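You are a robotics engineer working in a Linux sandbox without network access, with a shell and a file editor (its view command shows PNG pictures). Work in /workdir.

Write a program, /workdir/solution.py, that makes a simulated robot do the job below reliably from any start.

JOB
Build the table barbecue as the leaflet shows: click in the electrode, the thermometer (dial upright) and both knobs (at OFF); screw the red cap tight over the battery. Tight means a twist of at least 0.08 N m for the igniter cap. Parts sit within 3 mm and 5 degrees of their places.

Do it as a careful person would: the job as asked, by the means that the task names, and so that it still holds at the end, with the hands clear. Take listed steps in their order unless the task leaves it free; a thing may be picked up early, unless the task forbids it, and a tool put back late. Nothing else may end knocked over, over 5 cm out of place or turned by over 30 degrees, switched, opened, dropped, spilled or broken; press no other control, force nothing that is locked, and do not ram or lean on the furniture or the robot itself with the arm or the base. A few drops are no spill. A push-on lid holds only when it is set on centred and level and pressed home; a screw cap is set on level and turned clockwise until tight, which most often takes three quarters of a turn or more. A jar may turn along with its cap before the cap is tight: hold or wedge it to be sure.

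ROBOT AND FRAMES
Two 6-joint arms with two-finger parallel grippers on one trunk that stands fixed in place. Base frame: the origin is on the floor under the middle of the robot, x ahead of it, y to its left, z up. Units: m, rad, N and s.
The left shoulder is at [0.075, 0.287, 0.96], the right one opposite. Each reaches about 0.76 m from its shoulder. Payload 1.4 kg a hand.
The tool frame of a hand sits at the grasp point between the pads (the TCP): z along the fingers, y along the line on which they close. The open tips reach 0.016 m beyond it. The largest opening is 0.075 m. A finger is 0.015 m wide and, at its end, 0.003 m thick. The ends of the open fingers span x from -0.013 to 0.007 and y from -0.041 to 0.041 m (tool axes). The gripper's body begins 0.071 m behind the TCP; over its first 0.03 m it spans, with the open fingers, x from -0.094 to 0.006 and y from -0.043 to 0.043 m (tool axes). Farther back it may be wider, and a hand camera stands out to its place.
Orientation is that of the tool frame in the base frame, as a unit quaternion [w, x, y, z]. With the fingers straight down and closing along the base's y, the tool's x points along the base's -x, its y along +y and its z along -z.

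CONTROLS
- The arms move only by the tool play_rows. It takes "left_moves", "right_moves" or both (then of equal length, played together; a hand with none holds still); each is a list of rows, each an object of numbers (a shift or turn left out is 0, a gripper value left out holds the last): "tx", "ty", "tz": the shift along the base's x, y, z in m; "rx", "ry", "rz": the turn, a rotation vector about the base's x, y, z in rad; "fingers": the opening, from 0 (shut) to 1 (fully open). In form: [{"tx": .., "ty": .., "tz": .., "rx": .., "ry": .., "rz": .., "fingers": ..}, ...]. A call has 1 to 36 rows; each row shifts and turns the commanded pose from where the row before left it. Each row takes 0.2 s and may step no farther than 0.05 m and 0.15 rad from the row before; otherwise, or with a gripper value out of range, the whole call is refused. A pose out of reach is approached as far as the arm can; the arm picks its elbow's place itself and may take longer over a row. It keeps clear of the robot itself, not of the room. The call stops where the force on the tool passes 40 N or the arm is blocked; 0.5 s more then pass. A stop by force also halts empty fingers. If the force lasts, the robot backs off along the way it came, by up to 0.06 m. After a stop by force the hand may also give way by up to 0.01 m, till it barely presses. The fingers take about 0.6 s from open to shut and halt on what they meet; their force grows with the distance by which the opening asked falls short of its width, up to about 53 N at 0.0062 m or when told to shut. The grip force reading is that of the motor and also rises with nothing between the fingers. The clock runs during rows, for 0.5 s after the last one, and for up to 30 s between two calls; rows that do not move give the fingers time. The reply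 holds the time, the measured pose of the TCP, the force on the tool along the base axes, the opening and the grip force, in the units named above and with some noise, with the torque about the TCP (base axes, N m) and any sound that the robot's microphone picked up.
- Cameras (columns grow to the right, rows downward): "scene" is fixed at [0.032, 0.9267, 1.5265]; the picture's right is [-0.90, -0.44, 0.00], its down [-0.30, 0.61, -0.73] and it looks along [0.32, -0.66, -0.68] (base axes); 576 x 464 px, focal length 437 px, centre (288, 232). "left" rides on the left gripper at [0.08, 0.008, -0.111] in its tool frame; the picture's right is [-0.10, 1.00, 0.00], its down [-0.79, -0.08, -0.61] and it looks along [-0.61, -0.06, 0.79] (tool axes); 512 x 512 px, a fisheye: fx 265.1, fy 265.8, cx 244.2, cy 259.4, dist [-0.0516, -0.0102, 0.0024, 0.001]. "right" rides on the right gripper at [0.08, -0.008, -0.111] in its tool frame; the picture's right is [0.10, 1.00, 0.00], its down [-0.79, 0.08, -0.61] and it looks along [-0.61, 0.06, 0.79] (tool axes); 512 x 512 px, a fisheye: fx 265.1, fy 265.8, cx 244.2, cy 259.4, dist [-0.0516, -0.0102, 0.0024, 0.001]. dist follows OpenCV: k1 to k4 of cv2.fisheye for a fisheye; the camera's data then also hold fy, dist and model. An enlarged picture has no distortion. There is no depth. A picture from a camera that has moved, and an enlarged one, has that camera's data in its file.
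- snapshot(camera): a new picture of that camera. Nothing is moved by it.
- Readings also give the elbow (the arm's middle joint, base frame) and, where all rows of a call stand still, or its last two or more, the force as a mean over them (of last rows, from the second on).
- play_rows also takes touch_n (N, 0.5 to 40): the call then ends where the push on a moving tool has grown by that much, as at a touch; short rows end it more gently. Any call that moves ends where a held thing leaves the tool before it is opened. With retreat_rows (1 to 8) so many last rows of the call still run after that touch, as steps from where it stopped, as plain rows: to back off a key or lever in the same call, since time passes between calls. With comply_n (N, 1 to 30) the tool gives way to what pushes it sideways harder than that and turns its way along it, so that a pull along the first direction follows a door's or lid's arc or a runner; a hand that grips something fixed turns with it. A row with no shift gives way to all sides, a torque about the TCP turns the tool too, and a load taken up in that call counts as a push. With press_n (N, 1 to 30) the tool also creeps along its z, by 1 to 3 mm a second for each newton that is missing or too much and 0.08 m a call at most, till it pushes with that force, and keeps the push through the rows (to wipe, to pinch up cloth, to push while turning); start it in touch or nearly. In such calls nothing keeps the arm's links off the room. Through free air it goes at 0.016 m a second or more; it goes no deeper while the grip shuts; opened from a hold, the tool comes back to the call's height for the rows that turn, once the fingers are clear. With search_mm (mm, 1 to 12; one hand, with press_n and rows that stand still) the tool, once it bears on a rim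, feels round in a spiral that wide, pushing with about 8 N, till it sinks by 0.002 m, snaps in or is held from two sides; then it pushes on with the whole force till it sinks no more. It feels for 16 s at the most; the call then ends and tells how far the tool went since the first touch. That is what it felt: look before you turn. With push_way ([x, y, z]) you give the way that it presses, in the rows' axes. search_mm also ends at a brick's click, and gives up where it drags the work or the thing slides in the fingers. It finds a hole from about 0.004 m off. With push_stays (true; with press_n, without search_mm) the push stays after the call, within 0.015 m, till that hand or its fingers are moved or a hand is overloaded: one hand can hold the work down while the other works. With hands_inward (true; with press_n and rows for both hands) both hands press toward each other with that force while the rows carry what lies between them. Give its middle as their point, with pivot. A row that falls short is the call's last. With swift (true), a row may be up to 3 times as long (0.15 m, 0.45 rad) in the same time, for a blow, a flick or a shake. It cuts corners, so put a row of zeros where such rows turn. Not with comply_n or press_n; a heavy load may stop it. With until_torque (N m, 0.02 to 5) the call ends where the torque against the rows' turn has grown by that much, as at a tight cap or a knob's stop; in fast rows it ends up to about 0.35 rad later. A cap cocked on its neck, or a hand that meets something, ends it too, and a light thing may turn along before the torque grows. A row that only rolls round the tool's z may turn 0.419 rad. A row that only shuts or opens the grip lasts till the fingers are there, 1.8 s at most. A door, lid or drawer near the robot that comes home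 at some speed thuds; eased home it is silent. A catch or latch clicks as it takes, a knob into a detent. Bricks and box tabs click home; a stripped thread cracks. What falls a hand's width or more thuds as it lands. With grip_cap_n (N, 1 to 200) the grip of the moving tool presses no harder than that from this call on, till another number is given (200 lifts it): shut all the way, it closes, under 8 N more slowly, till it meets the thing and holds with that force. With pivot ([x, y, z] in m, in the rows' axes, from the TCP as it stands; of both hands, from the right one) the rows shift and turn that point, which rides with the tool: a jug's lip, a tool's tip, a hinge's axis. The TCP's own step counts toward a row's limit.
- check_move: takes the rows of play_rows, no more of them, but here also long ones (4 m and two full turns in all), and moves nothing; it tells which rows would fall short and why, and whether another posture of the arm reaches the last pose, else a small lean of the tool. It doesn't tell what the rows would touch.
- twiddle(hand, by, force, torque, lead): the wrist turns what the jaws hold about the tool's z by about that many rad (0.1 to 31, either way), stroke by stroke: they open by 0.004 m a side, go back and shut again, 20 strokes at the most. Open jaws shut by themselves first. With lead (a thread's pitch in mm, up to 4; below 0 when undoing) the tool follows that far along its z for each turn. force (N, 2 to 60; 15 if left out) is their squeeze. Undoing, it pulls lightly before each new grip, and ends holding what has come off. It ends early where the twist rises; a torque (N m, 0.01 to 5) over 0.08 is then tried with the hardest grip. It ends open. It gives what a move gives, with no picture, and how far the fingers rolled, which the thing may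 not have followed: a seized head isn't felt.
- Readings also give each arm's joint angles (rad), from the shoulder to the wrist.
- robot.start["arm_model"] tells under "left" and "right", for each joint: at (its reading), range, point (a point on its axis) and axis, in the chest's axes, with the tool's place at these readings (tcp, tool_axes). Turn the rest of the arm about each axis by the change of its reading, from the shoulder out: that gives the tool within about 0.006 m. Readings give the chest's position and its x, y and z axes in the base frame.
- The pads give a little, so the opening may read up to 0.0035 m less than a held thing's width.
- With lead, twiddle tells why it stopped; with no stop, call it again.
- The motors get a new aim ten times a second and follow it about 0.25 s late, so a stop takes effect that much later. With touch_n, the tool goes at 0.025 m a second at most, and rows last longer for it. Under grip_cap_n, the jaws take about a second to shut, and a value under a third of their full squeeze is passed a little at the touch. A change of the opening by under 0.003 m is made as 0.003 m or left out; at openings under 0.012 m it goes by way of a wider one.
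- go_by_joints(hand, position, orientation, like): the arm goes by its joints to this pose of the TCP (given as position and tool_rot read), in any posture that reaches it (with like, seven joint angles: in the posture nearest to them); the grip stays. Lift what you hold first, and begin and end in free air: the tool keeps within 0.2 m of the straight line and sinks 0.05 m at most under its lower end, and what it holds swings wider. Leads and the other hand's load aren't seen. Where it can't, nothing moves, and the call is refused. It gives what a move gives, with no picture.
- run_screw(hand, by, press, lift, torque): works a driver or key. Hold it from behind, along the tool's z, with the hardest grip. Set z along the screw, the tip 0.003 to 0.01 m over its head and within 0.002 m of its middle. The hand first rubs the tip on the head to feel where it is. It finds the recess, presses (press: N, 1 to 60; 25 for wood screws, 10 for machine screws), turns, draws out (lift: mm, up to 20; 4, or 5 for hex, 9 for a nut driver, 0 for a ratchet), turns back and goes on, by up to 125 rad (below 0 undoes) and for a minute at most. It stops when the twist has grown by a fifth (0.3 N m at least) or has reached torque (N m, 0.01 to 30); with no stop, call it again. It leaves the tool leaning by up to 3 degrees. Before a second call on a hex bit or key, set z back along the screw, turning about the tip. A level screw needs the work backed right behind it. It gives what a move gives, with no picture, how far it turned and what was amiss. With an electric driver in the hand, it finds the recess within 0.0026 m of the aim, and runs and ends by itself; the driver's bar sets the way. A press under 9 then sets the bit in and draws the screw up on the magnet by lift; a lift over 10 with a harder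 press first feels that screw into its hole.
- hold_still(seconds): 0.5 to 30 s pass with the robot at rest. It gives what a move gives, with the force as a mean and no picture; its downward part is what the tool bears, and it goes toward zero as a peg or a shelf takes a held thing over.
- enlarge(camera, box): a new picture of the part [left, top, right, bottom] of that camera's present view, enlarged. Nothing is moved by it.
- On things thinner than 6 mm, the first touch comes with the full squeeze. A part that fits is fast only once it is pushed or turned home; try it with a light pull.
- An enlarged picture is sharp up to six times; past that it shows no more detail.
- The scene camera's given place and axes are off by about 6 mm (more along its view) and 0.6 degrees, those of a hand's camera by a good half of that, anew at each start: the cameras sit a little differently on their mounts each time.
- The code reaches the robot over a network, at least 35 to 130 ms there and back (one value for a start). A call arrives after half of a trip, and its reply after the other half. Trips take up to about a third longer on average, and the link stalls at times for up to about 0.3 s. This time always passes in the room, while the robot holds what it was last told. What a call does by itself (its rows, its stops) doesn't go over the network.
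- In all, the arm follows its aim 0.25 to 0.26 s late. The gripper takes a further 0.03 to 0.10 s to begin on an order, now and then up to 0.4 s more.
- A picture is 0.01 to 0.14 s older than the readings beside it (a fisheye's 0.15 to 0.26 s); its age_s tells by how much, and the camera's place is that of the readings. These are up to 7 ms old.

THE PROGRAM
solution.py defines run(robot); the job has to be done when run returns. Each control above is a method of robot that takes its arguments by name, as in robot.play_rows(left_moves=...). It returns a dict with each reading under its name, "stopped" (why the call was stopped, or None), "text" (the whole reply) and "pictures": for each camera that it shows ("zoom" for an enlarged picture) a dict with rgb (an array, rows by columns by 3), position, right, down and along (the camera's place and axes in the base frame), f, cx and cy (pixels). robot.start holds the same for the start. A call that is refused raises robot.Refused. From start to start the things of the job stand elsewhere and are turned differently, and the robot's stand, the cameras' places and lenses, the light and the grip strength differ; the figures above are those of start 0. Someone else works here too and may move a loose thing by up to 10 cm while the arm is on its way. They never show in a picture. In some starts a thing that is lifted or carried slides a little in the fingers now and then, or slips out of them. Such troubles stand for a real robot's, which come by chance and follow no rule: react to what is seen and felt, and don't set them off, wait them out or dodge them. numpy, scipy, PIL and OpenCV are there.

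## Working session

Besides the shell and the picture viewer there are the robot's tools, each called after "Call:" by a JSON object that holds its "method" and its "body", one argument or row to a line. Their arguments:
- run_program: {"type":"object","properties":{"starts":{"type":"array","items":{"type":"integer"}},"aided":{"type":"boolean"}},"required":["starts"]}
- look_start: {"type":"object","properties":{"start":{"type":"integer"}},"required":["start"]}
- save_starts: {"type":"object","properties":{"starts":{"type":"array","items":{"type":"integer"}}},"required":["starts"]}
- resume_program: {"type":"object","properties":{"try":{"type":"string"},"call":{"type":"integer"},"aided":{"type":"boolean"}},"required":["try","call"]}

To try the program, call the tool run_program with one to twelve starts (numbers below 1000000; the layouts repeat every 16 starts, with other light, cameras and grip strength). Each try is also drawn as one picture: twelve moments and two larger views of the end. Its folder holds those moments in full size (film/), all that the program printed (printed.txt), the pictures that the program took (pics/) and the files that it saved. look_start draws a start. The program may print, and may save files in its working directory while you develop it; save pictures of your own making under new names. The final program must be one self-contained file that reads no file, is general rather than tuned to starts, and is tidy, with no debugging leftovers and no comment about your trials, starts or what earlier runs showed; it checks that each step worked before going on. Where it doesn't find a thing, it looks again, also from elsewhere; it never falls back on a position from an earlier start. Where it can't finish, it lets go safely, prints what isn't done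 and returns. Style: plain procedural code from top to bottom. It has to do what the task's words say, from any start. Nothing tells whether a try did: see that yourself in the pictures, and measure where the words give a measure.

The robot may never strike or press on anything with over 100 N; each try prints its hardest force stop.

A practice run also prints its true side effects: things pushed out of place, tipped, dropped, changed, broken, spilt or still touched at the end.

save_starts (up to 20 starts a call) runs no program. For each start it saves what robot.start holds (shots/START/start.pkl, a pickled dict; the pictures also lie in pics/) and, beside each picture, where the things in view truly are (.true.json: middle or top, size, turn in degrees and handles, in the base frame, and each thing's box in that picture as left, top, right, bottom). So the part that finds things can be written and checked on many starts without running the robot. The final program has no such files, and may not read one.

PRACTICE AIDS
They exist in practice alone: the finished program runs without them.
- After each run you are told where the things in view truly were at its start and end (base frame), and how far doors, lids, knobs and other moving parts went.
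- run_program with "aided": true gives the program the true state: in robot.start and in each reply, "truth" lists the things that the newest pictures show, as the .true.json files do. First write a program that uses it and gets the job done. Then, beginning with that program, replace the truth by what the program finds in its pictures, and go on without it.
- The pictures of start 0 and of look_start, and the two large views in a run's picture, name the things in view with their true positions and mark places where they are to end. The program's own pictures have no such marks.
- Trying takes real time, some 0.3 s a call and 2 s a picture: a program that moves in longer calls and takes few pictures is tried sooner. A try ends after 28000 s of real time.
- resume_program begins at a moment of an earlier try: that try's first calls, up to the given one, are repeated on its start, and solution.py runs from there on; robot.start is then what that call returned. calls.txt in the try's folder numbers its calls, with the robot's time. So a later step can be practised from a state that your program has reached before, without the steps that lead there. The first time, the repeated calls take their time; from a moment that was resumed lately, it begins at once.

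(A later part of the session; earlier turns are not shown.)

```bash
cd /workdir; cat src/a_base.py src/b_mesh.py src/c_models.py
```

```text
"""Builds the table barbecue with two soft arms, guided by the hand cameras."""
import functools
import itertools

import cv2
import numpy as np
from scipy.spatial import ConvexHull, cKDTree
from scipy.spatial.transform import Rotation

cv2.setNumThreads(1)
MM = 0.001
DEG = np.pi / 180
UP = np.array([0.0, 0.0, 1.0])

# ---------------------------------------------------------------- poses


def rot_x(a):
    c, s = np.cos(a), np.sin(a)
    return np.array([[1, 0, 0], [0, c, -s], [0, s, c]])


def rot_y(a):
    c, s = np.cos(a), np.sin(a)
    return np.array([[c, 0, s], [0, 1, 0], [-s, 0, c]])


def rot_z(a):
    c, s = np.cos(a), np.sin(a)
    return np.array([[c, -s, 0], [s, c, 0], [0, 0, 1]])


def rot(vector):
    return cv2.Rodrigues(np.asarray(vector, float))[0]


def rotvec(R):
    return Rotation.from_matrix(R).as_rotvec()


def pose(R=np.eye(3), p=(0, 0, 0)):
    T = np.eye(4)
    T[:3, :3] = R
    T[:3, 3] = p
    return T


def shift(x, y, z):
    return pose(p=(x, y, z))


def spin(a):
    return pose(rot_z(a))


def raised(T, height):
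    return shift(0, 0, height) @ T


def inverse(T):
    return np.linalg.inv(T)


def carry(T, points):
    """Points moved by a pose, or by each of a stack of poses."""
    moved = np.atleast_2d(points) @ np.swapaxes(T[..., :3, :3], -1, -2) + T[..., None, :3, 3]
    return moved if np.ndim(points) > 1 else moved[..., 0, :]


def nudge(T, step):
    """T shifted by step[:3] and turned by step[3:] about its origin, both in the outer axes."""
    return pose(rot(step[3:]) @ T[:3, :3], T[:3, 3] + step[:3])


def step_to(A, B):
    """The step for which nudge(A, step) is B."""
    return np.r_[B[:3, 3] - A[:3, 3], rotvec(B[:3, :3] @ A[:3, :3].T)]


def skew(v):
    return np.array([[0, -v[2], v[1]], [v[2], 0, -v[0]], [-v[1], v[0], 0]])


def norm(v):
    return np.linalg.norm(v, axis=-1)


def unit(v):
    return v / (norm(v)[..., None] + 1e-12)


def wrap(a):
    return (a + np.pi) % (2 * np.pi) - np.pi


def yaw_of(T):
    return np.arctan2(T[1, 0] - T[0, 1], T[0, 0] + T[1, 1])


def tilt_of(T):
    return np.arccos(np.clip(T[..., 2, 2], -1, 1))


def pointing(yaw, pitch=0.0):
    """The tool's axes with the fingers down and the camera at the back of this heading, tipped ahead by pitch."""
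    return rot_z(yaw) @ rot_y(-pitch) @ np.diag([-1.0, 1.0, -1.0])


# ---------------------------------------------------------------- meshes (given in mm)

PAINTS = {"table": (140, 142, 140), "green": (62, 104, 76), "grey": (125, 130, 135), "steel": (135, 133, 128),
          "brass": (150, 115, 35), "black": (35, 36, 38), "iron": (50, 50, 52), "shade": (8, 8, 8),
          "white": (215, 215, 205),
          "red": (165, 45, 42), "blue": (30, 60, 125), "brown": (95, 82, 64), "wood": (110, 78, 60),
          "beech": (185, 140, 85), "hand": (58, 60, 64), "lime": (70, 150, 80), "paper": (215, 215, 205)}
PAINT_NUMBER = {name: i for i, name in enumerate(PAINTS)}


def tones(rgb):
    """Lightness and two tints on a log scale, so that steps do not depend on exposure or colour cast."""
    v = np.log(np.asarray(rgb, np.float32) + 14)
    r, g, b = v[..., 0], v[..., 1], v[..., 2]
    return np.stack([(r + g + b) / 3, 2 * (r - g), 2 * (b - (r + g) / 2)], -1)


PAINT_TONES = tones(list(PAINTS.values()))


def loft(rings, paint, closed=False):
    """Skin over anticlockwise outlines; paint names one colour, or one for each band."""
    rings = np.asarray(rings, float)
    count, k = rings.shape[:2]
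    bands = count if closed else count - 1
    paints = [paint] * bands if isinstance(paint, str) else paint
    faces = [(i * k + j, i * k + (j + 1) % k, (i + 1) % count * k + (j + 1) % k, (i + 1) % count * k + j)
             for i in range(bands) for j in range(k)]
    colours = [paints[i] for i in range(bands) for _ in range(k)]
    if not closed:
        for j in range((k - 1) // 2):
            quad = (j, j + 1, k - 2 - j, k - 1 - j)
            faces += [quad[::-1], tuple((count - 1) * k + q for q in quad)]
            colours += [paints[0], paints[-1]]
    return rings.reshape(-1, 3), np.array(faces), [PAINT_NUMBER[c] for c in colours]


def lathe(profile, paint, x=0, y=0, closed=False, sides=24):
    a = np.arange(sides) * 2 * np.pi / sides
    return loft([np.c_[x + r * np.cos(a), y + r * np.sin(a), np.full(sides, z)] for r, z in profile], paint, closed)


def outline(hx, hy, z, radius=0, x=0, y=0):
    """A rectangle with these half sizes, with round corners if it has a radius."""
    turns = np.linspace(0, np.pi / 2, 5) if radius else [0]
    return [(x + sx * (hx - radius) + radius * np.cos(a + k * np.pi / 2),
             y + sy * (hy - radius) + radius * np.sin(a + k * np.pi / 2), z)
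            for k, (sx, sy) in enumerate([(1, 1), (-1, 1), (-1, -1), (1, -1)]) for a in turns]


def block(x, y, hx, hy, z0, z1, paint):
    return loft([outline(hx, hy, z0, 0, x, y), outline(hx, hy, z1, 0, x, y)], paint)


def prism(section, y0, y1, paint):
    """An anticlockwise (x, z) section drawn out along y."""
    return loft([[(x, y, z) for x, z in section] for y in (y1, y0)], paint)


def turned(piece, R, offset=(0, 0, 0)):
    return piece[0] @ R.T + offset, piece[1], piece[2]


def solid(pieces):
    """One mesh in metres, with its edges; an edge is marked where the surface folds or changes colour."""
    starts = np.cumsum([0] + [len(p[0]) for p in pieces])
    points = np.vstack([p[0] for p in pieces]) * MM
    faces = np.vstack([p[1] + s for p, s in zip(pieces, starts)])
    paint = np.concatenate([p[2] for p in pieces])
    corners = points[faces]
    normals = unit(np.cross(corners[:, 2] - corners[:, 0], corners[:, 3] - corners[:, 1]))
    sides = {}
    for f, quad in enumerate(faces.tolist()):
        for a, b in zip(quad, quad[1:] + quad[:1]):
            if a != b:
                sides.setdefault((min(a, b), max(a, b)), []).append(f)
    edges = np.array([(a, b, f[0], f[-1]) for (a, b), f in sides.items()])
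    f, g = edges[:, 2], edges[:, 3]
    marked = ((normals[f] * normals[g]).sum(1) < 0.85) | (paint[f] != paint[g])
    return dict(points=points, faces=faces, paint=paint, normals=normals, edges=edges, marked=marked)


def shell(pieces, spacing=8):
    """Convex pieces for keeping clear: the planes of each, and dots along their edges."""
    planes = [np.unique(ConvexHull(points * MM).equations.round(5), axis=0) for points, _, _ in pieces]
    dots = [np.linspace(points[a], points[b], 2 + int(norm(points[a] - points[b]) / spacing))
            for points, faces, _ in pieces for quad in faces for a, b in zip(quad, np.roll(quad, 1)) if a < b]
    dots = np.vstack(dots) * MM
    kept = np.unique(np.rint(dots / (0.3 * spacing * MM)), axis=0, return_index=True)[1]
    return dict(planes=np.vstack(planes).astype(np.float32), starts=np.cumsum([0] + [len(p) for p in planes[:-1]]),
                dots=dots[kept], low=dots.min(0), high=dots.max(0))


def clearance(points, bodies, enough=0.03):
    """The least distance, up to enough, of each set of points (..., n, 3) from bodies given as (shell, pose)."""
    flat = points.reshape(-1, 3).astype(np.float32)
    least = np.full(len(flat), enough, np.float32)
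    for body, T in bodies:
        corners = carry(T, np.stack(np.meshgrid(*zip(body["low"], body["high"])), -1).reshape(-1, 3))
        near, back = np.arange(len(flat)), inverse(T).astype(np.float32)
        for k in (2, 1, 0):
            column = flat[near, k]
            near = near[(column < corners[:, k].max() + enough) & (column > corners[:, k].min() - enough)]
        for first in range(0, len(near), 4000):
            some = near[first:first + 4000]
            heights = body["planes"][:, :3] @ carry(back, flat[some]).T + body["planes"][:, 3:]
            least[some] = np.minimum(least[some], np.maximum.reduceat(heights, body["starts"]).min(0))
    return least.reshape(points.shape[:-1]).min(-1)


# ---------------------------------------------------------------- the hand's shape, in the tool's axes

# z, then the edges in x, then the inner and the outer face beyond half the opening
FINGER = [(-65, -89.3, 6, 4.1, 23.4), (-55, -81.2, 6.1, 3.5, 24.9), (-40, -54.2, 6.2, 2.6, 18.9),
          (-25, -39.1, 6.3, 1.6, 12.5), (-12, -28.1, 6.4, 0.8, 7.3), (0, -17.4, 6.5, 0.5, 5.25), (14, -4, 6.5, 0.1, 3),
          (16, -3, 4.5, 0, 2.2)]
WIDEST = 0.075
WRIST_PIECES = [block(-44, 0, 50, 43, -101, -66, "hand"), lathe([(31, -215), (31, -101)], "hand", -44, sides=8),
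                block(35, 0, 50, 8, -138, -124, "hand"), block(90, 0, 16, 22, -142, -106, "hand")]


def finger_pieces(gap, first=0, last=len(FINGER)):
    rings = np.array([[(b, o, z), (a, o, z), (a, i, z), (b, i, z)] for z, a, b, i, o in FINGER[first:last]], float)
    rings[..., 1] += gap / MM / 2
    return [loft(rings, "hand"), loft(rings[:, ::-1] * (1, -1, 1), "hand")]


@functools.cache
def hand_shape(gap):
    fingers = finger_pieces(gap, 0, 3) + finger_pieces(gap, 2, 5) + finger_pieces(gap, 4)
    body = shell(fingers + WRIST_PIECES, 18)
    body["dots"] = np.vstack([body["dots"][body["dots"][:, 2] < -0.03], shell(fingers[2:], 7)["dots"]])
    return dict(mesh=solid(finger_pieces(gap) + WRIST_PIECES[:2]), shell=body,
                hull=body["dots"][ConvexHull(body["dots"]).vertices])


def hand_at(gap):
    return hand_shape(round(float(min(gap, WIDEST)) * 2, 3) / 2)


# ---------------------------------------------------------------- the things, each upright on z = 0


def tube(profile, paint, height, sides=16):
    return turned(lathe(profile, paint, sides=sides), rot_x(-np.pi / 2), (0, 0, height))


def firebox_pieces():
    """The panel is at -y; the origin lies under the middle of the box."""
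    body = loft([outline(125.5, 81.4, 27, 10.4), outline(130.5, 86, 104, 12.4), outline(136, 91, 104, 16.4),
                 outline(136, 91, 108, 16.4), outline(130, 85, 108, 10.4), outline(130, 85, 115, 10.4),
                 outline(126, 81.1, 118, 6.4), outline(126, 81.1, 97.5, 6.4), outline(120, 75, 97.5, 1),
                 outline(120, 75, 29.5, 1)], ["green"] * 6 + ["grey"] * 3)
    walls = [block(0, 0, 126, 82, 0, 29.5, "green")]
    fittings = [block(0, -121.8, 125, 30.2, 46, 95, "green"),
                lathe([(10.7, 95), (10.7, 99.8), (7.3, 99.8), (7.3, 95)], "black", 0, -122, sides=16),
                lathe([(5.9, 29.5), (5.9, 39.3)], "steel", -52, 0, sides=16),
                lathe([(2, 39.3), (2, 47), (1, 49)], "brass", -52, 0, sides=10)]
    for s in (-1, 1):
        walls += [loft([outline(3, 82, 29.5, 0, s * 123), outline(5.2, 86, 97.5, 0, s * 125.2)], "green"),
                  block(0, s * 80.5, 126, 5.5, 29.5, 97.5, "green"),
                  block(s * 128, 0, 2, 85, 97.5, 118, "green"), block(0, s * 83, 130, 2, 97.5, 118, "green"),
                  block(s * 131, 0, 5, 91, 103, 108, "green"), block(0, s * 86, 136, 5, 103, 108, "green")]
        fittings += [lathe([(2.6, 95), (2.6, 106.7), (1.4, 109.2)], "brass", s * 80, -122, sides=12),
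                     lathe([(3.3, 41), (3.3, 48.6), (2.1, 51.6)], "brass", s * 80, -57, sides=12),
                     lathe([(2.25, 41), (2.25, 49.2), (1.1, 51.7)], "steel", s * 80, 57, sides=8),
                     block(0, s * 72.4, 120, 3.3, 68.6, 68.7, "steel")]
        for e in (-1, 1):
            fittings += [block(s * 80, e * 57.1, 10.8, 8.9, 29.5, 41, "grey"),
                         block(s * 25.9, 1.1 + e * 53.9, 6.4, 1.25, 29.5, 37.6, "steel"),
                         block(s * 31.1, 1.1 + e * 48.7, 1.25, 6.4, 29.5, 37.6, "steel")]
            fittings += [prism([(e * x, 81.4), (e * x - 3, 77.4), (e * x - 3, 68.7), (e * x + 3, 68.7), (e * x + 3, 77.4)],
                               s * 72.4 - 3.3, s * 72.4 + 3.3, "steel") for x in (29.1, 50.9, 109.1)]
    return [body] + fittings, walls + fittings


def stand_pieces():
    foot = block(0, 0, 66.7, 215, 0, 89, "beech")
    leaflet = turned(block(0, 0, 1.5, 205, 0, 292.4, "paper"), rot_y(0.286), (-67, 0, 90))
    behind = prism([(-72, 0), (66, 0), (66, 375), (12, 375), (-72, 90)], -217, 217, "beech")
    return [foot, leaflet], [behind]


def rack_pieces():
    wood = block(0, 0, 25, 55, 0, 24, "beech")
    return [wood] + [lathe([(r, 24), (r, 24.1)], "black", 0, y, sides=12) for r, y in ((2.5, -29), (7, 31))], [wood]


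def electrode_pieces():
    return ([lathe([(5.7, 0), (6.2, 0.6), (6.2, 20.8), (3, 23.9)], "white", sides=20),
             lathe([(1, 23.9), (1, 28.9)], "grey", sides=6)],
            [lathe([(6.4, 0), (6.4, 21), (1, 29)], "white", sides=12)])


def cup_pieces():
    def bowl(inset, floor, radius, angles):
        return [outline(28 - inset - radius * (1 - np.sin(a)), 49.8 - inset - radius * (1 - np.sin(a)),
                        floor + radius * (1 - np.cos(a)), 7.2 - inset - radius * (1 - np.sin(a))) for a in angles]

    bends = np.radians([0, 22, 45, 67, 90])
    rim = [outline(28 - inset, 49.8 - inset, 22.6, 7.2 - inset) for inset in (0, 0.7)]
    return ([loft(bowl(0, 0, 5, bends) + rim + bowl(0.7, 1, 4, bends[::-1]), "steel")],
            [block(0, 0, 28, 49.8, 0, 22.6, "steel")])


def burner_pieces():
    """The brass end is at -y."""
    rings = [lathe([(9.7, 0), (9.7, 1.7), (inner, 1.7), (inner, 0)], "steel", 0, y, True, 16)
             for inner, y in ((4.6, -57), (3.1, 57))]
    body = tube([(6.1, -48), (8.2, -45.6), (8.9, -44.2), (8.9, -27.3), (8.2, -27.2), (8.2, 45.6), (6.1, 48)],
                ["brown", "brass", "brass", "brass", "brown", "brown"], 13)
    return (rings + [block(0, 0, 9.95, 48.6, 0, 3.5, "brown"), body],
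            [block(0, 0, 10, 48.5, 0, 22, "brown"), block(0, 0, 9.7, 66.7, 0, 3, "steel")])


def tent_pieces():
    roof = [(0, 22), (-25, 9.6), (-25, 0), (-22.5, 0), (-22.5, 7), (0, 18.5), (22.5, 7), (22.5, 0), (25, 0), (25, 9.6)]
    points, faces, paint = prism(roof, -74, 74, "brown")
    ends = np.array([(0, 1, 4, 5), (1, 2, 3, 4), (5, 6, 9, 0), (6, 7, 8, 9)])
    faces = np.vstack([faces[:10], ends[:, ::-1], ends + 10])
    return [(points, faces, paint[:1] * len(faces))], [prism(roof[:3] + roof[-2:], -74, 74, "brown")]


def grate_pieces():
    ends = [block(0, s * 76.3, 62, 3.2, 0, 13, "iron") for s in (-1, 1)]
    bars = [block(x, 0, 2.4, 73.1, 0.8, 12.8, "iron") for x in (-59.7, -48.4, -37, -11.4, 0, 11.4, 37, 48.4, 59.7)]
    top_lit = [PAINT_NUMBER["shade"]] * 5 + [PAINT_NUMBER["iron"]]
    shadows = [block(x, 0, 12, 75, 0.9, 1, "iron") for x in (-48.4, 0, 48.4)]
    groups = [block(x, 0, 13.8, 73.1, 0, 13, "iron") for x in (-48.4, 0, 48.4)]
    return [(points, faces, top_lit) for points, faces, _ in ends + bars] + shadows, ends + groups


def knob_pieces():
    """The white mark points along +y."""
    return ([lathe([(18, 0), (18, 4.5), (14.6, 5.5), (15, 21.9)], "black", sides=32),
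             block(0, 7, 1.8, 6.1, 23.6, 23.7, "white")], [lathe([(18, 0), (18, 24)], "black", sides=12)])


def battery_pieces():
    return ([lathe([(7.1, 0), (7.1, 33.6), (7.1, 48.5)], ["blue", "steel"]),
             lathe([(2.75, 48.5), (2.75, 50.2)], "steel", sides=12)], [lathe([(7.3, 0), (7.3, 50)], "blue", sides=12)])


def cap_pieces():
    return [lathe([(14.7, 1.5), (14.7, 21.3)], "red", sides=32)], [lathe([(15.3, 0), (15.3, 24)], "red", sides=12)]


def hood_pieces():
    """The thermometer's hole is at -y."""
    bends = np.radians([0, 15, 30, 45, 60, 72, 82, 89.9])
    dome = loft([outline(100.4 + 34.1 * np.cos(t) ** 0.8, 54.4 + 34.8 * np.cos(t) ** 0.8, 63.4 * np.sin(t) ** 0.9, 9 + 12 * t)
                 for t in bends], "green")
    grommet = lathe([(12.2, 63.4), (12.2, 67.7), (11.4, 68.8), (5, 68.8), (2.8, 66.5), (2.79, 66.5)],
                    ["green", "steel", "steel", "steel", "black"], 0, -38)
    handle = turned(prism([p[:2] for p in outline(9.8, 7.6, 0, 2, 12.4, 97.8)], -60.3, 60.3, "wood"), rot_z(np.pi / 2))
    posts = [lathe([(5, 63.4), (5, 90.2)], "steel", s * 48, 12.4, sides=12) for s in (-1, 1)]
    rough = loft([outline(135, 89.5, 0), outline(133, 88, 25), outline(122, 76, 54), outline(108, 62, 64)], "green")
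    return [dome, grommet, handle] + posts, [rough, block(0, -38, 12, 12, 63, 69, "steel"), block(0, 12.4, 60.5, 10, 90, 106, "wood")] + posts


def thermometer_pieces():
    """The top of the dial is at +y."""
    arc = [(r * np.cos(a), r * np.sin(a)) for r, way in ((16.15, 1), (13.85, -1)) for a in np.linspace(0.79, 1.49, 4)[::way]]
    return ([lathe([(0.5, -0.8), (2.55, 3.2), (2.55, 24.25)], "steel", sides=12),
             lathe([(20, 24.25), (20, 34.25), (18.6, 36), (16.9, 36), (16.89, 36)], ["steel"] * 3 + ["black"], sides=32),
             turned(block(7.6, 0, 6.1, 0.6, 36, 36.1, "red"), rot_z(-2.4)),
             lathe([(1.5, 36), (1.5, 36.15)], "white", sides=8),
             loft([[(x, y, z) for x, y in arc] for z in (36, 36.05)], "lime")],
            [lathe([(2.5, 0), (2.5, 24)], "steel", sides=6), lathe([(20.3, 24), (20.3, 36)], "steel", sides=16)])


def pad_middle(pitch, overlap):
    """The point of the pad that lies this far over the lowest point of a finger that is tipped by pitch."""
    x, z = np.meshgrid(np.arange(-14, 7, 0.2), np.arange(-10, 16.1, 0.2))
    levels, back, front = np.array(FINGER)[:, :3].T
    pad = np.stack([x, 0 * x, z], -1)[(x >= np.interp(z, levels, back)) & (x <= np.interp(z, levels, front))]
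    heights = pad @ pointing(0, pitch)[2]
    return pad[abs(heights - heights.min() - overlap) < 0.2].mean(0) * MM


def grips(points, yaws, pitches, overlap, width, tilt=0, roll=0, price=0):
    """Ways to hold a thing by these points as it lies tilted by tilt; the fingertips pass the point by overlap."""
    ways = []
    for pitch in pitches:
        pad = pad_middle(pitch * DEG, overlap)
        for (point, extra), yaw in itertools.product(points, yaws):
            R = rot_y(-tilt * DEG) @ rot_x(roll * DEG) @ pointing(yaw * DEG, pitch * DEG)
            point = np.array(point) * MM
            ways.append((pose(R, point - R @ pad), point, width * MM, price + extra + (pitch / 50) ** 2))
    return ways


def kind(pieces, turns=1, rests=(np.eye(4),)):
    """turns is the order of its symmetry about z; rests are the poses in which it can lie on the table."""
    return dict(mesh=solid(pieces[0]), shell=shell(pieces[1]), turns=turns, rests=rests, echoes=[])


def part(pieces, turns, ways, slack, squeeze, rests=(np.eye(4),)):
    """A thing to be handled: the ways to hold it, how much wider the fingers open, and their force."""
    facts = kind(pieces, turns, rests)
    tools, points, widths, costs = map(np.array, zip(*ways))
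    return dict(facts, tools=tools, points=points, widths=widths, costs=costs, slack=slack * MM, squeeze=squeeze,
                shunned=np.zeros((2, len(costs))))


def lying(tilt, height, middle=0):
    return raised(pose(rot_y(tilt * DEG)), height * MM) @ shift(0, 0, -middle * MM)


def along(reach, height, price, count=5):
    return [((0, y, height), price * (y / reach) ** 2) for y in np.linspace(-reach, reach, count)]


# where a thing can be pinched whichever way up it lies: the points, the axis of the jaws (None: across a round
# thing), the width and how far the fingertips pass the point
PINCHES = {"electrode": [([((0, 0, 12), 0)], None, 12, 4.6)], "battery": [([((0, 0, 25), 0)], None, 14, 5.5)],
           "cap": [([((0, 0, 12), 0)], None, 30, 7)], "knob": [([((0, 0, 15), 0)], None, 33, 7)],
           "thermometer": [([((0, 0, 30), 0)], None, 40, 4.8)],
           "cup": [(along(34, 13, 0.5), 0, 55, 6), ([((x, y, 11), 0) for x in (-26, 26) for y in (-15, 0, 15)], 2, 22.6, 6)],
           "burner": [(along(22, 4.8, 0.6), 0, 19.8, 3.6), (along(22, 10.6, 0.6), 2, 21.2, 5)],
           "tent": [(along(60, 5, 1.5), 0, 50, 3.5)]}
ROUND = 24
LEANS, AROUND, ALONG, ACROSS = range(-40, 51, 5), range(0, 360, 15), (0, 180), (90, 270)
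KINDS = {}


def describe_kinds():
    upright = np.eye(4)
    dial = [((0, 0, 30), 0)]
    handle = [((x, 12.4, 98), (x / 15) ** 2) for x in (-10, 0, 10)]
    KINDS.update(
        firebox=kind(firebox_pieces()), stand=kind(stand_pieces()), rack=kind(rack_pieces()),
        electrode=part(electrode_pieces(), ROUND, grips([((0, 0, 14), 0)], [0], LEANS, 7, 12)
                       + grips([((0, 0, 12), 0)], ALONG, LEANS, 4.6, 12, 90), 12, 30, (upright, lying(90, 6, 12))),
        cup=part(cup_pieces(), 2, grips(along(24, 16, 0.5), [90], LEANS, 8, 55)
                 + grips([((0, 48.5, 16), 0)], ALONG, LEANS, 6, 1, price=2), 14, 6),
        burner=part(burner_pieces(), 1, grips(along(22, 4.8, 0.6), ACROSS, LEANS, 3.6, 19.8), 14, 30),
        tent=part(tent_pieces(), 2, grips(along(68, 6, 4.1, 11), [90], LEANS, 4.8, 50), 14, 25),
        grate=part(grate_pieces(), 2, grips(along(10, 8, 1) + [((x, 0, 8), 3) for x in (-48.4, 48.4)], [90], LEANS, 6.5, 27.6),
                   15, 50),
        knob=part(knob_pieces(), 1, grips([((0, 0, 16), 0)], AROUND, range(-40, 41, 10), 7, 30), 14, 50),
        battery=part(battery_pieces(), ROUND, grips([((0, 0, 44), 0)], [0], range(-40, 66, 5), 5.5, 14)
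                     + grips([((0, 0, 30), 0)], ALONG, LEANS, 5.5, 14, 90), 16, 25, (upright, lying(90, 7, 25))),
        cap=part(cap_pieces(), ROUND, grips([((0, 0, 16), 0)], [0], LEANS, 8, 30), 14, 20),
        hood=part(hood_pieces(), 1, grips(handle, ALONG, range(-60, 61, 5), 12, 19.6)
                  + grips(handle, ALONG, LEANS, 12, 24, roll=40, price=1), 20, 50),
        thermometer=part(thermometer_pieces(), ROUND, grips(dial, [0], range(-60, 76, 5), 6, 40)
                         + grips(dial, ALONG, range(-25, 16, 5), 7, 40, 90, price=1)
                         + grips(dial, [0], LEANS, 4.8, 40, 180), 14, 30,
                         (lying(52, 0.9), lying(90, 20, 30), lying(180, 36))))
    KINDS["grate"]["echoes"] = [shift(s * x, s * y, 0) for x, y in MM * np.array([(48.4, 0), (11.4, 0), (4.8, 0), (0, 6.4)])
                                for s in (1, -1)]
    KINDS["tent"]["echoes"] = [shift(0, y * MM, 0) for y in (-18, -9, 9, 18)]
```

```bash
cd /workdir; cat src/d_fit.py src/e_arm.py src/f_world.py
```

```text
# ---------------------------------------------------------------- fitting meshes to pictures


def project(lens, X):
    """Pixels of points that are given in the camera's axes."""
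    if "dist" not in lens:
        return X[..., :2] / np.maximum(X[..., 2:], 1e-4) * lens["f"] + (lens["cx"], lens["cy"])
    r = np.hypot(X[..., 0], X[..., 1]) + 1e-12
    t = np.arctan2(r, X[..., 2])
    bent = t * np.polyval(list(lens["dist"])[::-1] + [1], t * t)
    return X[..., :2] * (bent / r)[..., None] * (lens["f"], lens["fy"]) + (lens["cx"], lens["cy"])


def rays(lens, pixels):
    """Unit directions, in the camera's axes, of these pixels."""
    v = (np.asarray(pixels, float) - (lens["cx"], lens["cy"])) / (lens["f"], lens.get("fy", lens["f"]))
    if "dist" not in lens:
        return unit(np.concatenate([v, np.ones_like(v[..., :1])], -1))
    bent = norm(v) + 1e-12
    t = bent
    for _ in range(8):
        t = bent / np.polyval(list(lens["dist"])[::-1] + [1], np.minimum(t * t, 2))
    return np.concatenate([v * (np.sin(t) / bent)[..., None], np.cos(t)[..., None]], -1)


def in_picture(lens, pixels, border=4):
    height, width = lens["rgb"].shape[:2]
    inside = ((pixels > border) & (pixels < (width - border, height - border))).all(-1)
    if "dist" in lens:
        inside &= norm(pixels - (lens["cx"], lens["cy"])) < 1.0 * lens["f"] - border
    return inside


def sample(image, pixels):
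    at = (pixels - 0.5).astype(np.float32)
    return cv2.remap(image, at[..., 0], at[..., 1], cv2.INTER_LINEAR, borderMode=cv2.BORDER_REPLICATE)


def first_hits(directions, bodies):
    """Distance, paint, normal and body number of what each ray meets first; bodies are (mesh, pose in the camera)."""
    count = len(directions)
    depth, paint, normal, body = np.full(count, 9.0), np.zeros(count, int), np.zeros((count, 3)), np.full(count, -1)
    d = directions.astype(np.float32)
    for number, (mesh, T) in enumerate(bodies):
        points = carry(T, mesh["points"])
        middle = (points.max(0) + points.min(0)) / 2
        ratio = norm(points - middle).max() / norm(middle)
        near = np.flatnonzero(d @ unit(middle) > (np.sqrt(1 - ratio ** 2) if ratio < 1 else -1))
        if not len(near):
            continue
        normals = mesh["normals"] @ T[:3, :3].T
        corners = points[mesh["faces"]]
        offset = (normals * corners[:, 0]).sum(1)
        front = np.flatnonzero(offset < 0)
        corners = unit(corners[front])
        centre = unit(corners.sum(1))
        spread = (corners * centre[:, None]).sum(2).min(1)
        ray, face = np.nonzero(d[near] @ centre.T.astype(np.float32) > (spread - 1e-6).astype(np.float32))
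        ray = near[ray]
        walls = np.cross(corners, np.roll(corners, -1, 1))
        inside = (np.einsum("ij,ikj->ik", directions[ray], walls[face]) <= 1e-12).all(1)
        ray, face = ray[inside], front[face[inside]]
        far = offset[face] / np.minimum((directions[ray] * normals[face]).sum(1), -1e-9)
        order = np.argsort(-far)
        order = order[far[order] < depth[ray[order]]]
        ray, face = ray[order], face[order]
        depth[ray], paint[ray], normal[ray], body[ray] = far[order], mesh["paint"][face], normals[face], number
    return depth, paint, normal, body


def edge_points(lens, mesh, T, others, spacing):
    """Points on the visible edges of a mesh at pose T in the camera, with the step in tone expected across them."""
    X = carry(T, mesh["points"])
    facing = ((mesh["normals"] @ T[:3, :3].T) * X[mesh["faces"][:, 0]]).sum(1) < 0
    a, b, f, g = mesh["edges"].T
    edge = np.flatnonzero((facing[f] != facing[g]) | (mesh["marked"] & facing[f]))
    A, B = X[a[edge]], X[b[edge]]
    length = np.r_[0, np.cumsum(norm(unit(A) - unit(B)) * lens["f"])]
    at = np.arange(spacing / 2, length[-1], spacing)
    k = np.searchsorted(length, at) - 1
    share = (at - length[k]) / (length[k + 1] - length[k])
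    P = A[k] + share[:, None] * (B[k] - A[k])
    pixel = project(lens, P)
    keep = in_picture(lens, pixel) & (P[:, 2] > 0.01)
    k, share, P, pixel = k[keep], share[keep], P[keep], pixel[keep]
    along = unit(project(lens, P + 1e-4 * unit(B[k] - A[k])) - pixel)
    across = along[:, ::-1] * (-1, 1)
    directions = np.vstack([unit(P), rays(lens, pixel - 1.2 * across), rays(lens, pixel + 1.2 * across)])
    depth, paint, normal, body = (np.split(v, 3) for v in first_hits(directions, [(mesh, T)] + others))
    far = norm(P)
    seen = depth[0] > far - 0.6 * MM
    for side in (1, 2):
        seen &= (body[side] <= 0) | (depth[side] > far - 3 * MM)
    seen &= (paint[1] != paint[2]) | ((normal[1] * normal[2]).sum(1) < 0.9) | (abs(depth[1] - depth[2]) > 3 * MM)
    step = PAINT_TONES[paint[2]] - PAINT_TONES[paint[1]]
    step[:, 0] = np.sign(step[:, 0]) * np.maximum(abs(step[:, 0]) - 0.45, 0)
    runs = abs((B - A)[k][seen] @ T[:3, :3]).argmax(1)
    return dict(P=P[seen], pixel=pixel[seen], across=across[seen], step=step[seen], edge=edge[k][seen],
                share=share[seen], rarity=(np.bincount(runs)[runs] + 0.06 * len(runs)) ** -0.6)


def picture_tones(lens):
    if "tones" not in lens:
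        lens["tones"] = tones(cv2.GaussianBlur(lens["rgb"].astype(np.float32), (0, 0), 0.7))
    return lens["tones"]


def nearby_edges(lens, points, reach, most):
    """Offsets (px) and strengths (0 to 1) of the picture's best edges across each point."""
    offsets = np.arange(-reach - 1.5, reach + 2)
    across = points["across"][:, None]
    line = points["pixel"][:, None] + offsets[None, :, None] * across
    profile = sum(sample(picture_tones(lens), line + k * across[..., ::-1] * (1, -1)) for k in (-2, 0, 2)) / 3
    slope = np.diff(profile, axis=1)
    size = norm(points["step"])
    signed = np.maximum((slope * unit(points["step"])[:, None]).sum(2), 0)
    answer = np.where(size[:, None] > 0.3, signed, norm(slope))
    left, mid, right = answer[:, :-2], answer[:, 1:-1], answer[:, 2:]
    peak = (mid > left) & (mid >= right) & in_picture(lens, line[:, 1:-2], 2)
    place = np.arange(-reach, reach + 1) + 0.5 * (right - left) / np.maximum(2 * mid - left - right, 1e-6)
    faint = (0.016 + 0.045 * np.minimum(size, 1))[:, None]
    strength = peak * mid ** 2 / (mid ** 2 + faint ** 2) * (0.6 + 0.4 * mid / (mid.max(1, keepdims=True) + 1e-9))
    best = np.argsort(-strength, 1)[:, :most]
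    return np.take_along_axis(place, best, 1), np.take_along_axis(strength, best, 1)


def pixel_motion(lens, points, C, origin):
    """How each point moves across its edge (px) for a step of the body about origin; C is the camera's pose."""
    P = points["P"]
    pull = np.stack([((project(lens, P + 1e-5 * e) - points["pixel"]) * points["across"]).sum(1)
                     for e in np.eye(3)], 1) / 1e-5 @ C[:3, :3].T
    return np.hstack([pull, np.cross(carry(C, P) - origin, pull)])


def coarse_search(J, place, strength, rarity):
    """The shift, in units of the prior, at which most points meet an edge: a narrowing random search."""
    pick = np.random.default_rng(0)
    if len(J) > 260:
        some = pick.choice(len(J), 260, replace=False, p=rarity / rarity.sum())
        J, place, strength = J[some], place[some], strength[some]
    span = int(abs(place[strength > 0]).max(initial=1)) + 4
    grid = np.arange(-span, span + 0.5, 0.5)
    mean, root, best = np.zeros(J.shape[1]), np.eye(J.shape[1]), np.zeros(J.shape[1])
    for _ in range(7):
        width = max(1.2, 0.2 * np.median(norm(J @ root)))
        table = (strength[..., None] * np.exp(-0.5 * ((grid - place[..., None]) / width) ** 2)).max(1)
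        tries = np.vstack([best, mean + pick.standard_normal((500, len(mean))) @ root.T])
        cell = np.clip(np.rint((tries @ J.T + span) * 2), 0, len(grid) - 1).astype(int)
        score = table[np.arange(len(J)), cell].mean(1) - 0.004 * (tries ** 2).sum(1)
        elite = tries[np.argsort(-score)[:30]]
        best, mean = elite[0], elite.mean(0)
        root = np.linalg.cholesky(1.3 * np.cov(elite.T).reshape(len(mean), -1) + 0.08 * root @ root.T)
    return best


def fit(lens, C, mesh, start, spread, others, rounds=4):
    """Fits a mesh to a picture taken from C, while others, given as (mesh, pose), may hide it.

    The columns of spread are the steps from start that are as likely as one standard deviation; all rounds but the
    last two search that far. The result holds the pose, the information that the picture gave about it, the share of
    edge points that found an edge and their number."""
    back, T, z = inverse(C), start, np.zeros(spread.shape[1])
    others = [(other_mesh, back @ S) for other_mesh, S in others]
    result = dict(T=T, info=np.zeros((6, 6)), pull=np.zeros(6), score=0.0, count=0)
    for turn in range(rounds):
        wide = turn < rounds - 2
        scale = lens["f"] / norm((back @ T)[:3, 3])
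        size = norm(np.ptp(mesh["points"], axis=0)) * scale
        grain = max(1, 0.12 * MM * scale + 0.0005 * size)
        points = edge_points(lens, mesh, back @ T, others, np.clip(size / (25 if wide else 50), 2, 9))
        if len(points["P"]) < 6:
            return dict(result, score=0.0, count=0)
        J = pixel_motion(lens, points, C, T[:3, 3]) / grain
        A = J @ spread
        reach = np.percentile(norm(A), 80) * (2.6 if turn == 0 else 1)
        place, strength = nearby_edges(lens, points, int(np.clip(reach * wide, 5, 50) * grain), 7 if wide else 4)
        place = place / grain
        weight = min(1.0, 120 / len(J)) / 0.7 ** 2
        dz = coarse_search(A * 0.4 ** turn, place, strength, points["rarity"]) * 0.4 ** turn if wide else 0 * z
        for width in (2.0, 1.5, 1.2, 1.0, 1.0, 1.0):
            miss = place - (A @ dz)[:, None]
            match = strength * np.exp(-0.5 * (miss / width) ** 2)
            best = match.argmax(1)[:, None]
            w, aim = np.take_along_axis(match, best, 1)[:, 0], np.take_along_axis(place, best, 1)[:, 0]
            dz = np.linalg.solve(A.T * w @ A * weight + np.eye(len(z)), A.T @ (w * aim) * weight - z)
        z = z + dz
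        T = nudge(start, spread @ z)
        result = dict(T=T, info=J.T * w @ J * weight, pull=J.T @ (w * (aim - A @ dz)) * weight,
                      score=np.average(w, weights=points["rarity"]), count=len(w))
    return result


# ---------------------------------------------------------------- the arms

HANDS = ("left", "right")
FRICTION = np.array([0.11, 0.27, 0.08, 0.5, 0.42, 0.45]) * DEG
ARMS = {hand: dict(errors=np.zeros(18), heading=np.zeros(6), flank=np.zeros(6), lag=np.zeros(6), friction=FRICTION)
        for hand in HANDS}
ZEROS, SAG, SLOP, FOOT = slice(0, 6), slice(6, 9), slice(9, 15), slice(15, 18)
SIDE = {"left": -1.0, "right": 1.0}
JOINT_LOW = np.array([-2.583, -1.536, 0.035, -1.536, 0.035, -2.059])
JOINT_HIGH = np.array([3.019, 2.059, 3.054, 1.536, 3.107, 2.059])
SHOULDER, UPPER_ARM, FOREARM, WRIST = 0.02, 0.264, np.array([-0.06, 0, 0.245]), 0.074
WRIST_TO_TCP = np.array([0.044, 0, 0.1663])
FOREARM_OUTLINE = [(-112, 35), (-112, 18), (-75, -8), (-40, -35), (0, -40), (-25, 90), (-30, 180), (-22, 245), (-60, 282),
                   (-102, 262), (-104, 215), (-92, 175), (-92, 110), (-100, 60), (-112, 35)]
FOREARM_DOTS = MM * np.array([(x, y, z) for a, b in itertools.pairwise(np.array(FOREARM_OUTLINE))
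                              for x, z in np.linspace(a, b, 1 + int(norm(a - b) / 22), False) for y in (-35, 0, 35)])


def other(hand):
    return HANDS[hand == "left"]


def arm_base(hand):
    return np.array([0.06, -0.3 * SIDE[hand], 0.96]) + ARMS[hand]["errors"][FOOT]


def arm_chain(hand, q):
    """A point on each joint's axis, the axes and the tool's pose."""
    s = SIDE[hand]
    R1 = rot_z(s * q[0])
    R4 = R1 @ rot_y(q[1] + q[2] + q[3])
    R5 = R4 @ rot_x(s * q[4])
    R = R5 @ rot_y(q[5]) @ [[1, 0, 0], [0, 0, s], [0, -s, 0]]
    points = np.cumsum([arm_base(hand), R1[:, 0] * SHOULDER, (R1 @ rot_y(q[1]))[:, 2] * UPPER_ARM,
                        R1 @ rot_y(q[1] + q[2]) @ FOREARM, R4[:, 2] * WRIST, np.zeros(3)], 0)
    axes = np.array([s * UP, R1[:, 1], R1[:, 1], R1[:, 1], s * R4[:, 0], R5[:, 1]])
    return points, axes, pose(R, points[5] + R @ WRIST_TO_TCP)


def forward(hand, q):
    return arm_chain(hand, q)[2]


def joint_motion(hand, q, point):
    """The step of a point of the tool (in the base frame) for a turn of each joint."""
    points, axes, _ = arm_chain(hand, q)
    return np.vstack([np.cross(axes, point - points).T, axes.T])


def joints_for(hand, T):
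    """Joint angles (elbow up) for one tool pose or a stack of them; NaN where the arm is too short."""
    s = SIDE[hand]
    R = T[..., :3, :3]
    w = T[..., :3, 3] - R @ WRIST_TO_TCP - arm_base(hand)
    swing = np.arctan2(w[..., 1], w[..., 0])
    c, n = np.cos(swing)[..., None], np.sin(swing)[..., None]
    outward, sideways = c * R[..., 0, :] + n * R[..., 1, :], c * R[..., 1, :] - n * R[..., 0, :]
    q5 = np.arccos(np.clip(s * sideways[..., 2], -1, 1))
    q6 = np.arctan2(s * sideways[..., 0], sideways[..., 1])
    pitch = np.arctan2(outward[..., 2], R[..., 2, 2]) % (2 * np.pi)
    r = np.hypot(w[..., 0], w[..., 1]) - SHOULDER - WRIST * np.sin(pitch)
    u = w[..., 2] - WRIST * np.cos(pitch)
    fore = norm(FOREARM)
    cosine = (r * r + u * u - UPPER_ARM ** 2 - fore ** 2) / (2 * UPPER_ARM * fore)
    bend = np.arccos(np.where(abs(cosine) < 1, cosine, np.nan))
    q2 = np.arctan2(r, u) - np.arctan2(fore * np.sin(bend), UPPER_ARM + fore * np.cos(bend))
    q3 = bend + np.arctan2(-FOREARM[0], FOREARM[2])
    return np.stack([s * swing, q2, q3, pitch - q2 - q3, q5, q6], -1)


def forearm_points(hand, q):
    """Dots on the forearm and on the beak of its elbow, for one posture or a stack of them."""
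    x, y, z = FOREARM_DOTS.T
    upper, fore, swing = q[..., 1:2], q[..., 1:2] + q[..., 2:3], SIDE[hand] * q[..., :1]
    out = SHOULDER + UPPER_ARM * np.sin(upper) + x * np.cos(fore) + z * np.sin(fore)
    up = UPPER_ARM * np.cos(upper) + z * np.cos(fore) - x * np.sin(fore)
    return arm_base(hand) + np.stack([out * np.cos(swing) - y * np.sin(swing), out * np.sin(swing) + y * np.cos(swing), up], -1)


def joint_room(q):
    """How far (rad) a posture is from the nearest joint stop and from a straight elbow."""
    room = np.minimum(np.minimum(q - JOINT_LOW, JOINT_HIGH - q).min(-1), (q[..., 2] - 0.5) / 2)
    return np.where(np.isnan(room), -1, room)


# ---------------------------------------------------------------- what is believed: one Kalman filter over all frames
#
# Every node has a parent, a pose T in it and six places in the filter. An arm has eighteen: the zero error of each
# joint, the sag of three of them under the arm's weight, the present play in each, and the shift of its foot.

NODES = {}
BELIEF = {"cov": np.zeros((0, 0))}
ZERO_ERROR = np.array([0.5, 0.45, 0.6, 3.3, 1.7, 3.6]) * DEG
PLAY = np.array([0.07, 0.1, 0.12, 0.15, 0.15, 0.2]) * DEG
BACKLASH = np.array([0.07, 0.06, 0.01, 0.02, 0.03, 0.02]) * DEG
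GIVE = np.array([0.25, 0.05, 0, 0.1, 0, 0]) * DEG


def new_places(sigmas):
    old = len(BELIEF["cov"])
    BELIEF["cov"] = np.pad(BELIEF["cov"], (0, len(sigmas)))
    BELIEF["cov"][old:, old:] = np.diag(np.square(sigmas))
    return np.arange(old, old + len(sigmas))


def doubt(across, height, tilt, turn):
    """The spread of a pose, from mm and degrees."""
    return np.diag([across * MM, across * MM, height * MM, tilt * DEG, tilt * DEG, turn * DEG])


def set_node(name, parent, T, spread, **facts):
    """Enters a node, or gives it a new pose that owes nothing to its past."""
    node = NODES.setdefault(name, {})
    if "places" not in node:
        node["places"] = new_places(np.zeros(6))
    node.update(parent=parent, T=T, **facts)
    places = node["places"]
    BELIEF["cov"][places] = 0
    BELIEF["cov"][:, places] = 0
    loosen(name, spread)


def loosen(name, spread):
    places = NODES[name]["places"]
    BELIEF["cov"][np.ix_(places, places)] += spread @ spread.T


def note_pose(hand, read):
    """Enters the tool's pose as the motors tell it; what was learnt of the play in the joints fades as they move.

    A link trails its motor by the backlash, and gives a little to the torque on it."""
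    arm = ARMS[hand]
    q = joints_for(hand, shift(*arm["errors"][FOOT]) @ read)
    if np.isnan(q).any():
        q = arm["encoders"]
    moved = abs(q - arm.get("q", q))
    kept = np.exp(-moved.max() / 0.25 - moved / 0.08)
    play = arm["places"][SLOP]
    arm["errors"][SLOP] *= kept
    BELIEF["cov"][play] *= kept[:, None]
    BELIEF["cov"][:, play] *= kept
    BELIEF["cov"][play, play] += PLAY ** 2 * (1 - kept ** 2)
    arm["flank"] = np.clip(arm["flank"] + (q - arm.get("q", q)) / (0.1 * DEG), -1, 1)
    arm["twists"] = np.r_[arm["force"], arm["torque"]] @ joint_motion(hand, q, read[:3, 3])
    arm.update(q=q, lag=GIVE * arm["twists"] - BACKLASH * arm["flank"])


def note_readings(reply):
    for hand in HANDS:
        w, x, y, z = reply[hand + "_tool_rot"]
        ARMS[hand].update(read=pose(Rotation.from_quat([x, y, z, w]).as_matrix(), reply[hand + "_position"]),
                          encoders=np.delete(reply[hand + "_joint angles"], 2), gap=reply[hand + "_finger_gap"],
                          force=np.array(reply.get(hand + "_mean force", reply[hand + "_force"])),
                          torque=np.array(reply[hand + "_wrist_torque"]), squeeze=reply[hand + "_gripper_force"])
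        note_pose(hand, ARMS[hand]["read"])


def joint_errors(hand, q):
    """True less read joint angles at this posture, and their dependence on the arm's places in the filter."""
    points, axes, T = arm_chain(hand, q)
    weights = np.array([points[2], points[3], carry(T, [-0.04, 0, -0.13])])
    levers = np.cross(weights[None] - points[1:4, None], -UP) @ axes[1]
    sag = (levers * np.triu(np.ones((3, 3)))) @ [12, 10, 10] - [5, 4, 0]
    share = np.hstack([np.eye(6), np.eye(6)[:, 1:4] * sag, np.eye(6), np.zeros((6, 3))])
    return share @ ARMS[hand]["errors"] + ARMS[hand]["lag"], share


def true_joints(hand):
    return ARMS[hand]["q"] + joint_errors(hand, ARMS[hand]["q"])[0]


def lever(offset):
    """Carries a step over to a point that lies this far off."""
    L = np.eye(6)
    L[:3, 3:] = -skew(offset)
    return L


def both(R):
    return np.kron(np.eye(2), R)


def trace(name):
    """A node's pose in the base frame, and how it steps with each place of the filter."""
    J = np.zeros((6, len(BELIEF["cov"])))
    if name is None:
        return np.eye(4), J
    if name in ARMS:
        arm = ARMS[name]
        error, share = joint_errors(name, arm["q"])
        T = forward(name, arm["q"] + error)
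        J[:, arm["places"]] = joint_motion(name, arm["q"] + error, T[:3, 3]) @ share
        J[:3, arm["places"][FOOT]] = np.eye(3)
        return T, J
    node = NODES[name]
    P, J = trace(node["parent"])
    T = P @ node["T"]
    J = lever(T[:3, 3] - P[:3, 3]) @ J
    J[:, node["places"]] += both(P[:3, :3])
    return T, J


def where(name):
    if name in NODES:
        return where(NODES[name]["parent"]) @ NODES[name]["T"]
    return np.eye(4) if name is None else forward(name, true_joints(name))


def relative(name, base):
    """The pose of a node in the base frame, and how it steps against another node."""
    (T, J), (B, K) = trace(name), trace(base)
    return T, J - lever(T[:3, 3] - B[:3, 3]) @ K


def reparent(name, parent):
    node = NODES[name]
    T, H = relative(name, parent)
    back = inverse(where(parent))
    A = np.eye(len(BELIEF["cov"]))
    A[node["places"]] = both(back[:3, :3]) @ H
    BELIEF["cov"] = A @ BELIEF["cov"] @ A.T
    node.update(parent=parent, T=back @ T)


def root_of(cov):
    values, vectors = np.linalg.eigh(cov + np.eye(6) * 1e-12)
    return vectors * np.sqrt(np.maximum(values, 1e-12))


def apply_change(change):
    for node in NODES.values():
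        node["T"] = nudge(node["T"], change[node["places"]])
    for arm in ARMS.values():
        arm["errors"] += change[arm["places"]]


def absorb(name, base, found, info, pull=np.zeros(6)):
    """Takes in that a node stands at the pose found, if base stands where it is believed to, with this information."""
    P, before = BELIEF["cov"], where(base)
    total = np.zeros(len(P))
    for _ in range(3):
        T, H = relative(name, base)
        moved = where(base) @ inverse(before)
        turn = both(moved[:3, :3])
        now = turn @ info @ turn.T
        gain = P @ H.T @ np.linalg.inv(np.eye(6) + now @ H @ P @ H.T)
        change = gain @ (turn @ pull + now @ (step_to(T, moved @ found) + H @ total)) - total
        apply_change(change)
        total += change
    P = P - gain @ now @ H @ P
    BELIEF["cov"] = (P + P.T) / 2


def spread_against(name, base):
    H = relative(name, base)[1]
    return root_of(H @ BELIEF["cov"] @ H.T)


def take_fit(name, base, result, floor=doubt(0.2, 0.2, 0.15, 0.15)):
    """Absorbs a fit, but trusts it no further than the mesh is true."""
    damp = np.linalg.inv(np.eye(6) + result["info"] @ floor @ floor.T)
    absorb(name, base, result["T"], damp @ result["info"], damp @ result["pull"])


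def camera_pose(lens):
    axes = np.array([lens["right"], lens["down"], lens["along"]]).T
    return pose(Rotation.from_matrix(axes).as_matrix(), lens["position"])


def begin_belief(start):
    """Straight ahead of its shoulder a tool stands about where it is read, however far the joints are off."""
    for arm in ARMS.values():
        arm["places"] = new_places(np.r_[ZERO_ERROR, [0.1 * DEG] * 3, PLAY, [2.5 * MM] * 3])
    note_readings(start)
    for hand, arm in ARMS.items():
        ahead = arm_base(hand) + (0.32, 0, -0.06)
        motion = joint_motion(hand, joints_for(hand, pose(pointing(0), ahead)), ahead)
        A = np.eye(len(BELIEF["cov"]))
        A[np.ix_(arm["places"][FOOT], arm["places"][ZEROS])] = -motion[:3]
        BELIEF["cov"] = A @ BELIEF["cov"] @ A.T
        lens = start["pictures"][hand]
        arm.update(mount=inverse(arm["read"]) @ camera_pose(lens), lens=lens)
        set_node(hand + " camera", hand, arm["mount"], doubt(3.5, 3.5, 0.35, 0.35))
    set_node("table", None, shift(0, 0, 0.74), doubt(0, 5, 0, 0))


def things(*kinds):
    return [name for name, node in NODES.items() if "kind" in node and (not kinds or node["kind"] in kinds)]


def kind_of(name):
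    return KINDS[NODES[name]["kind"]]


def holder_of(name):
    return NODES[name]["parent"] if NODES[name]["parent"] in HANDS else None


def load_of(hand):
    return next((name for name in things() if holder_of(name) == hand), None)


def middle_of(name):
    return carry(where(name), (kind_of(name)["shell"]["low"] + kind_of(name)["shell"]["high"]) / 2)


def table_height():
    return NODES["table"]["T"][2, 3]
```

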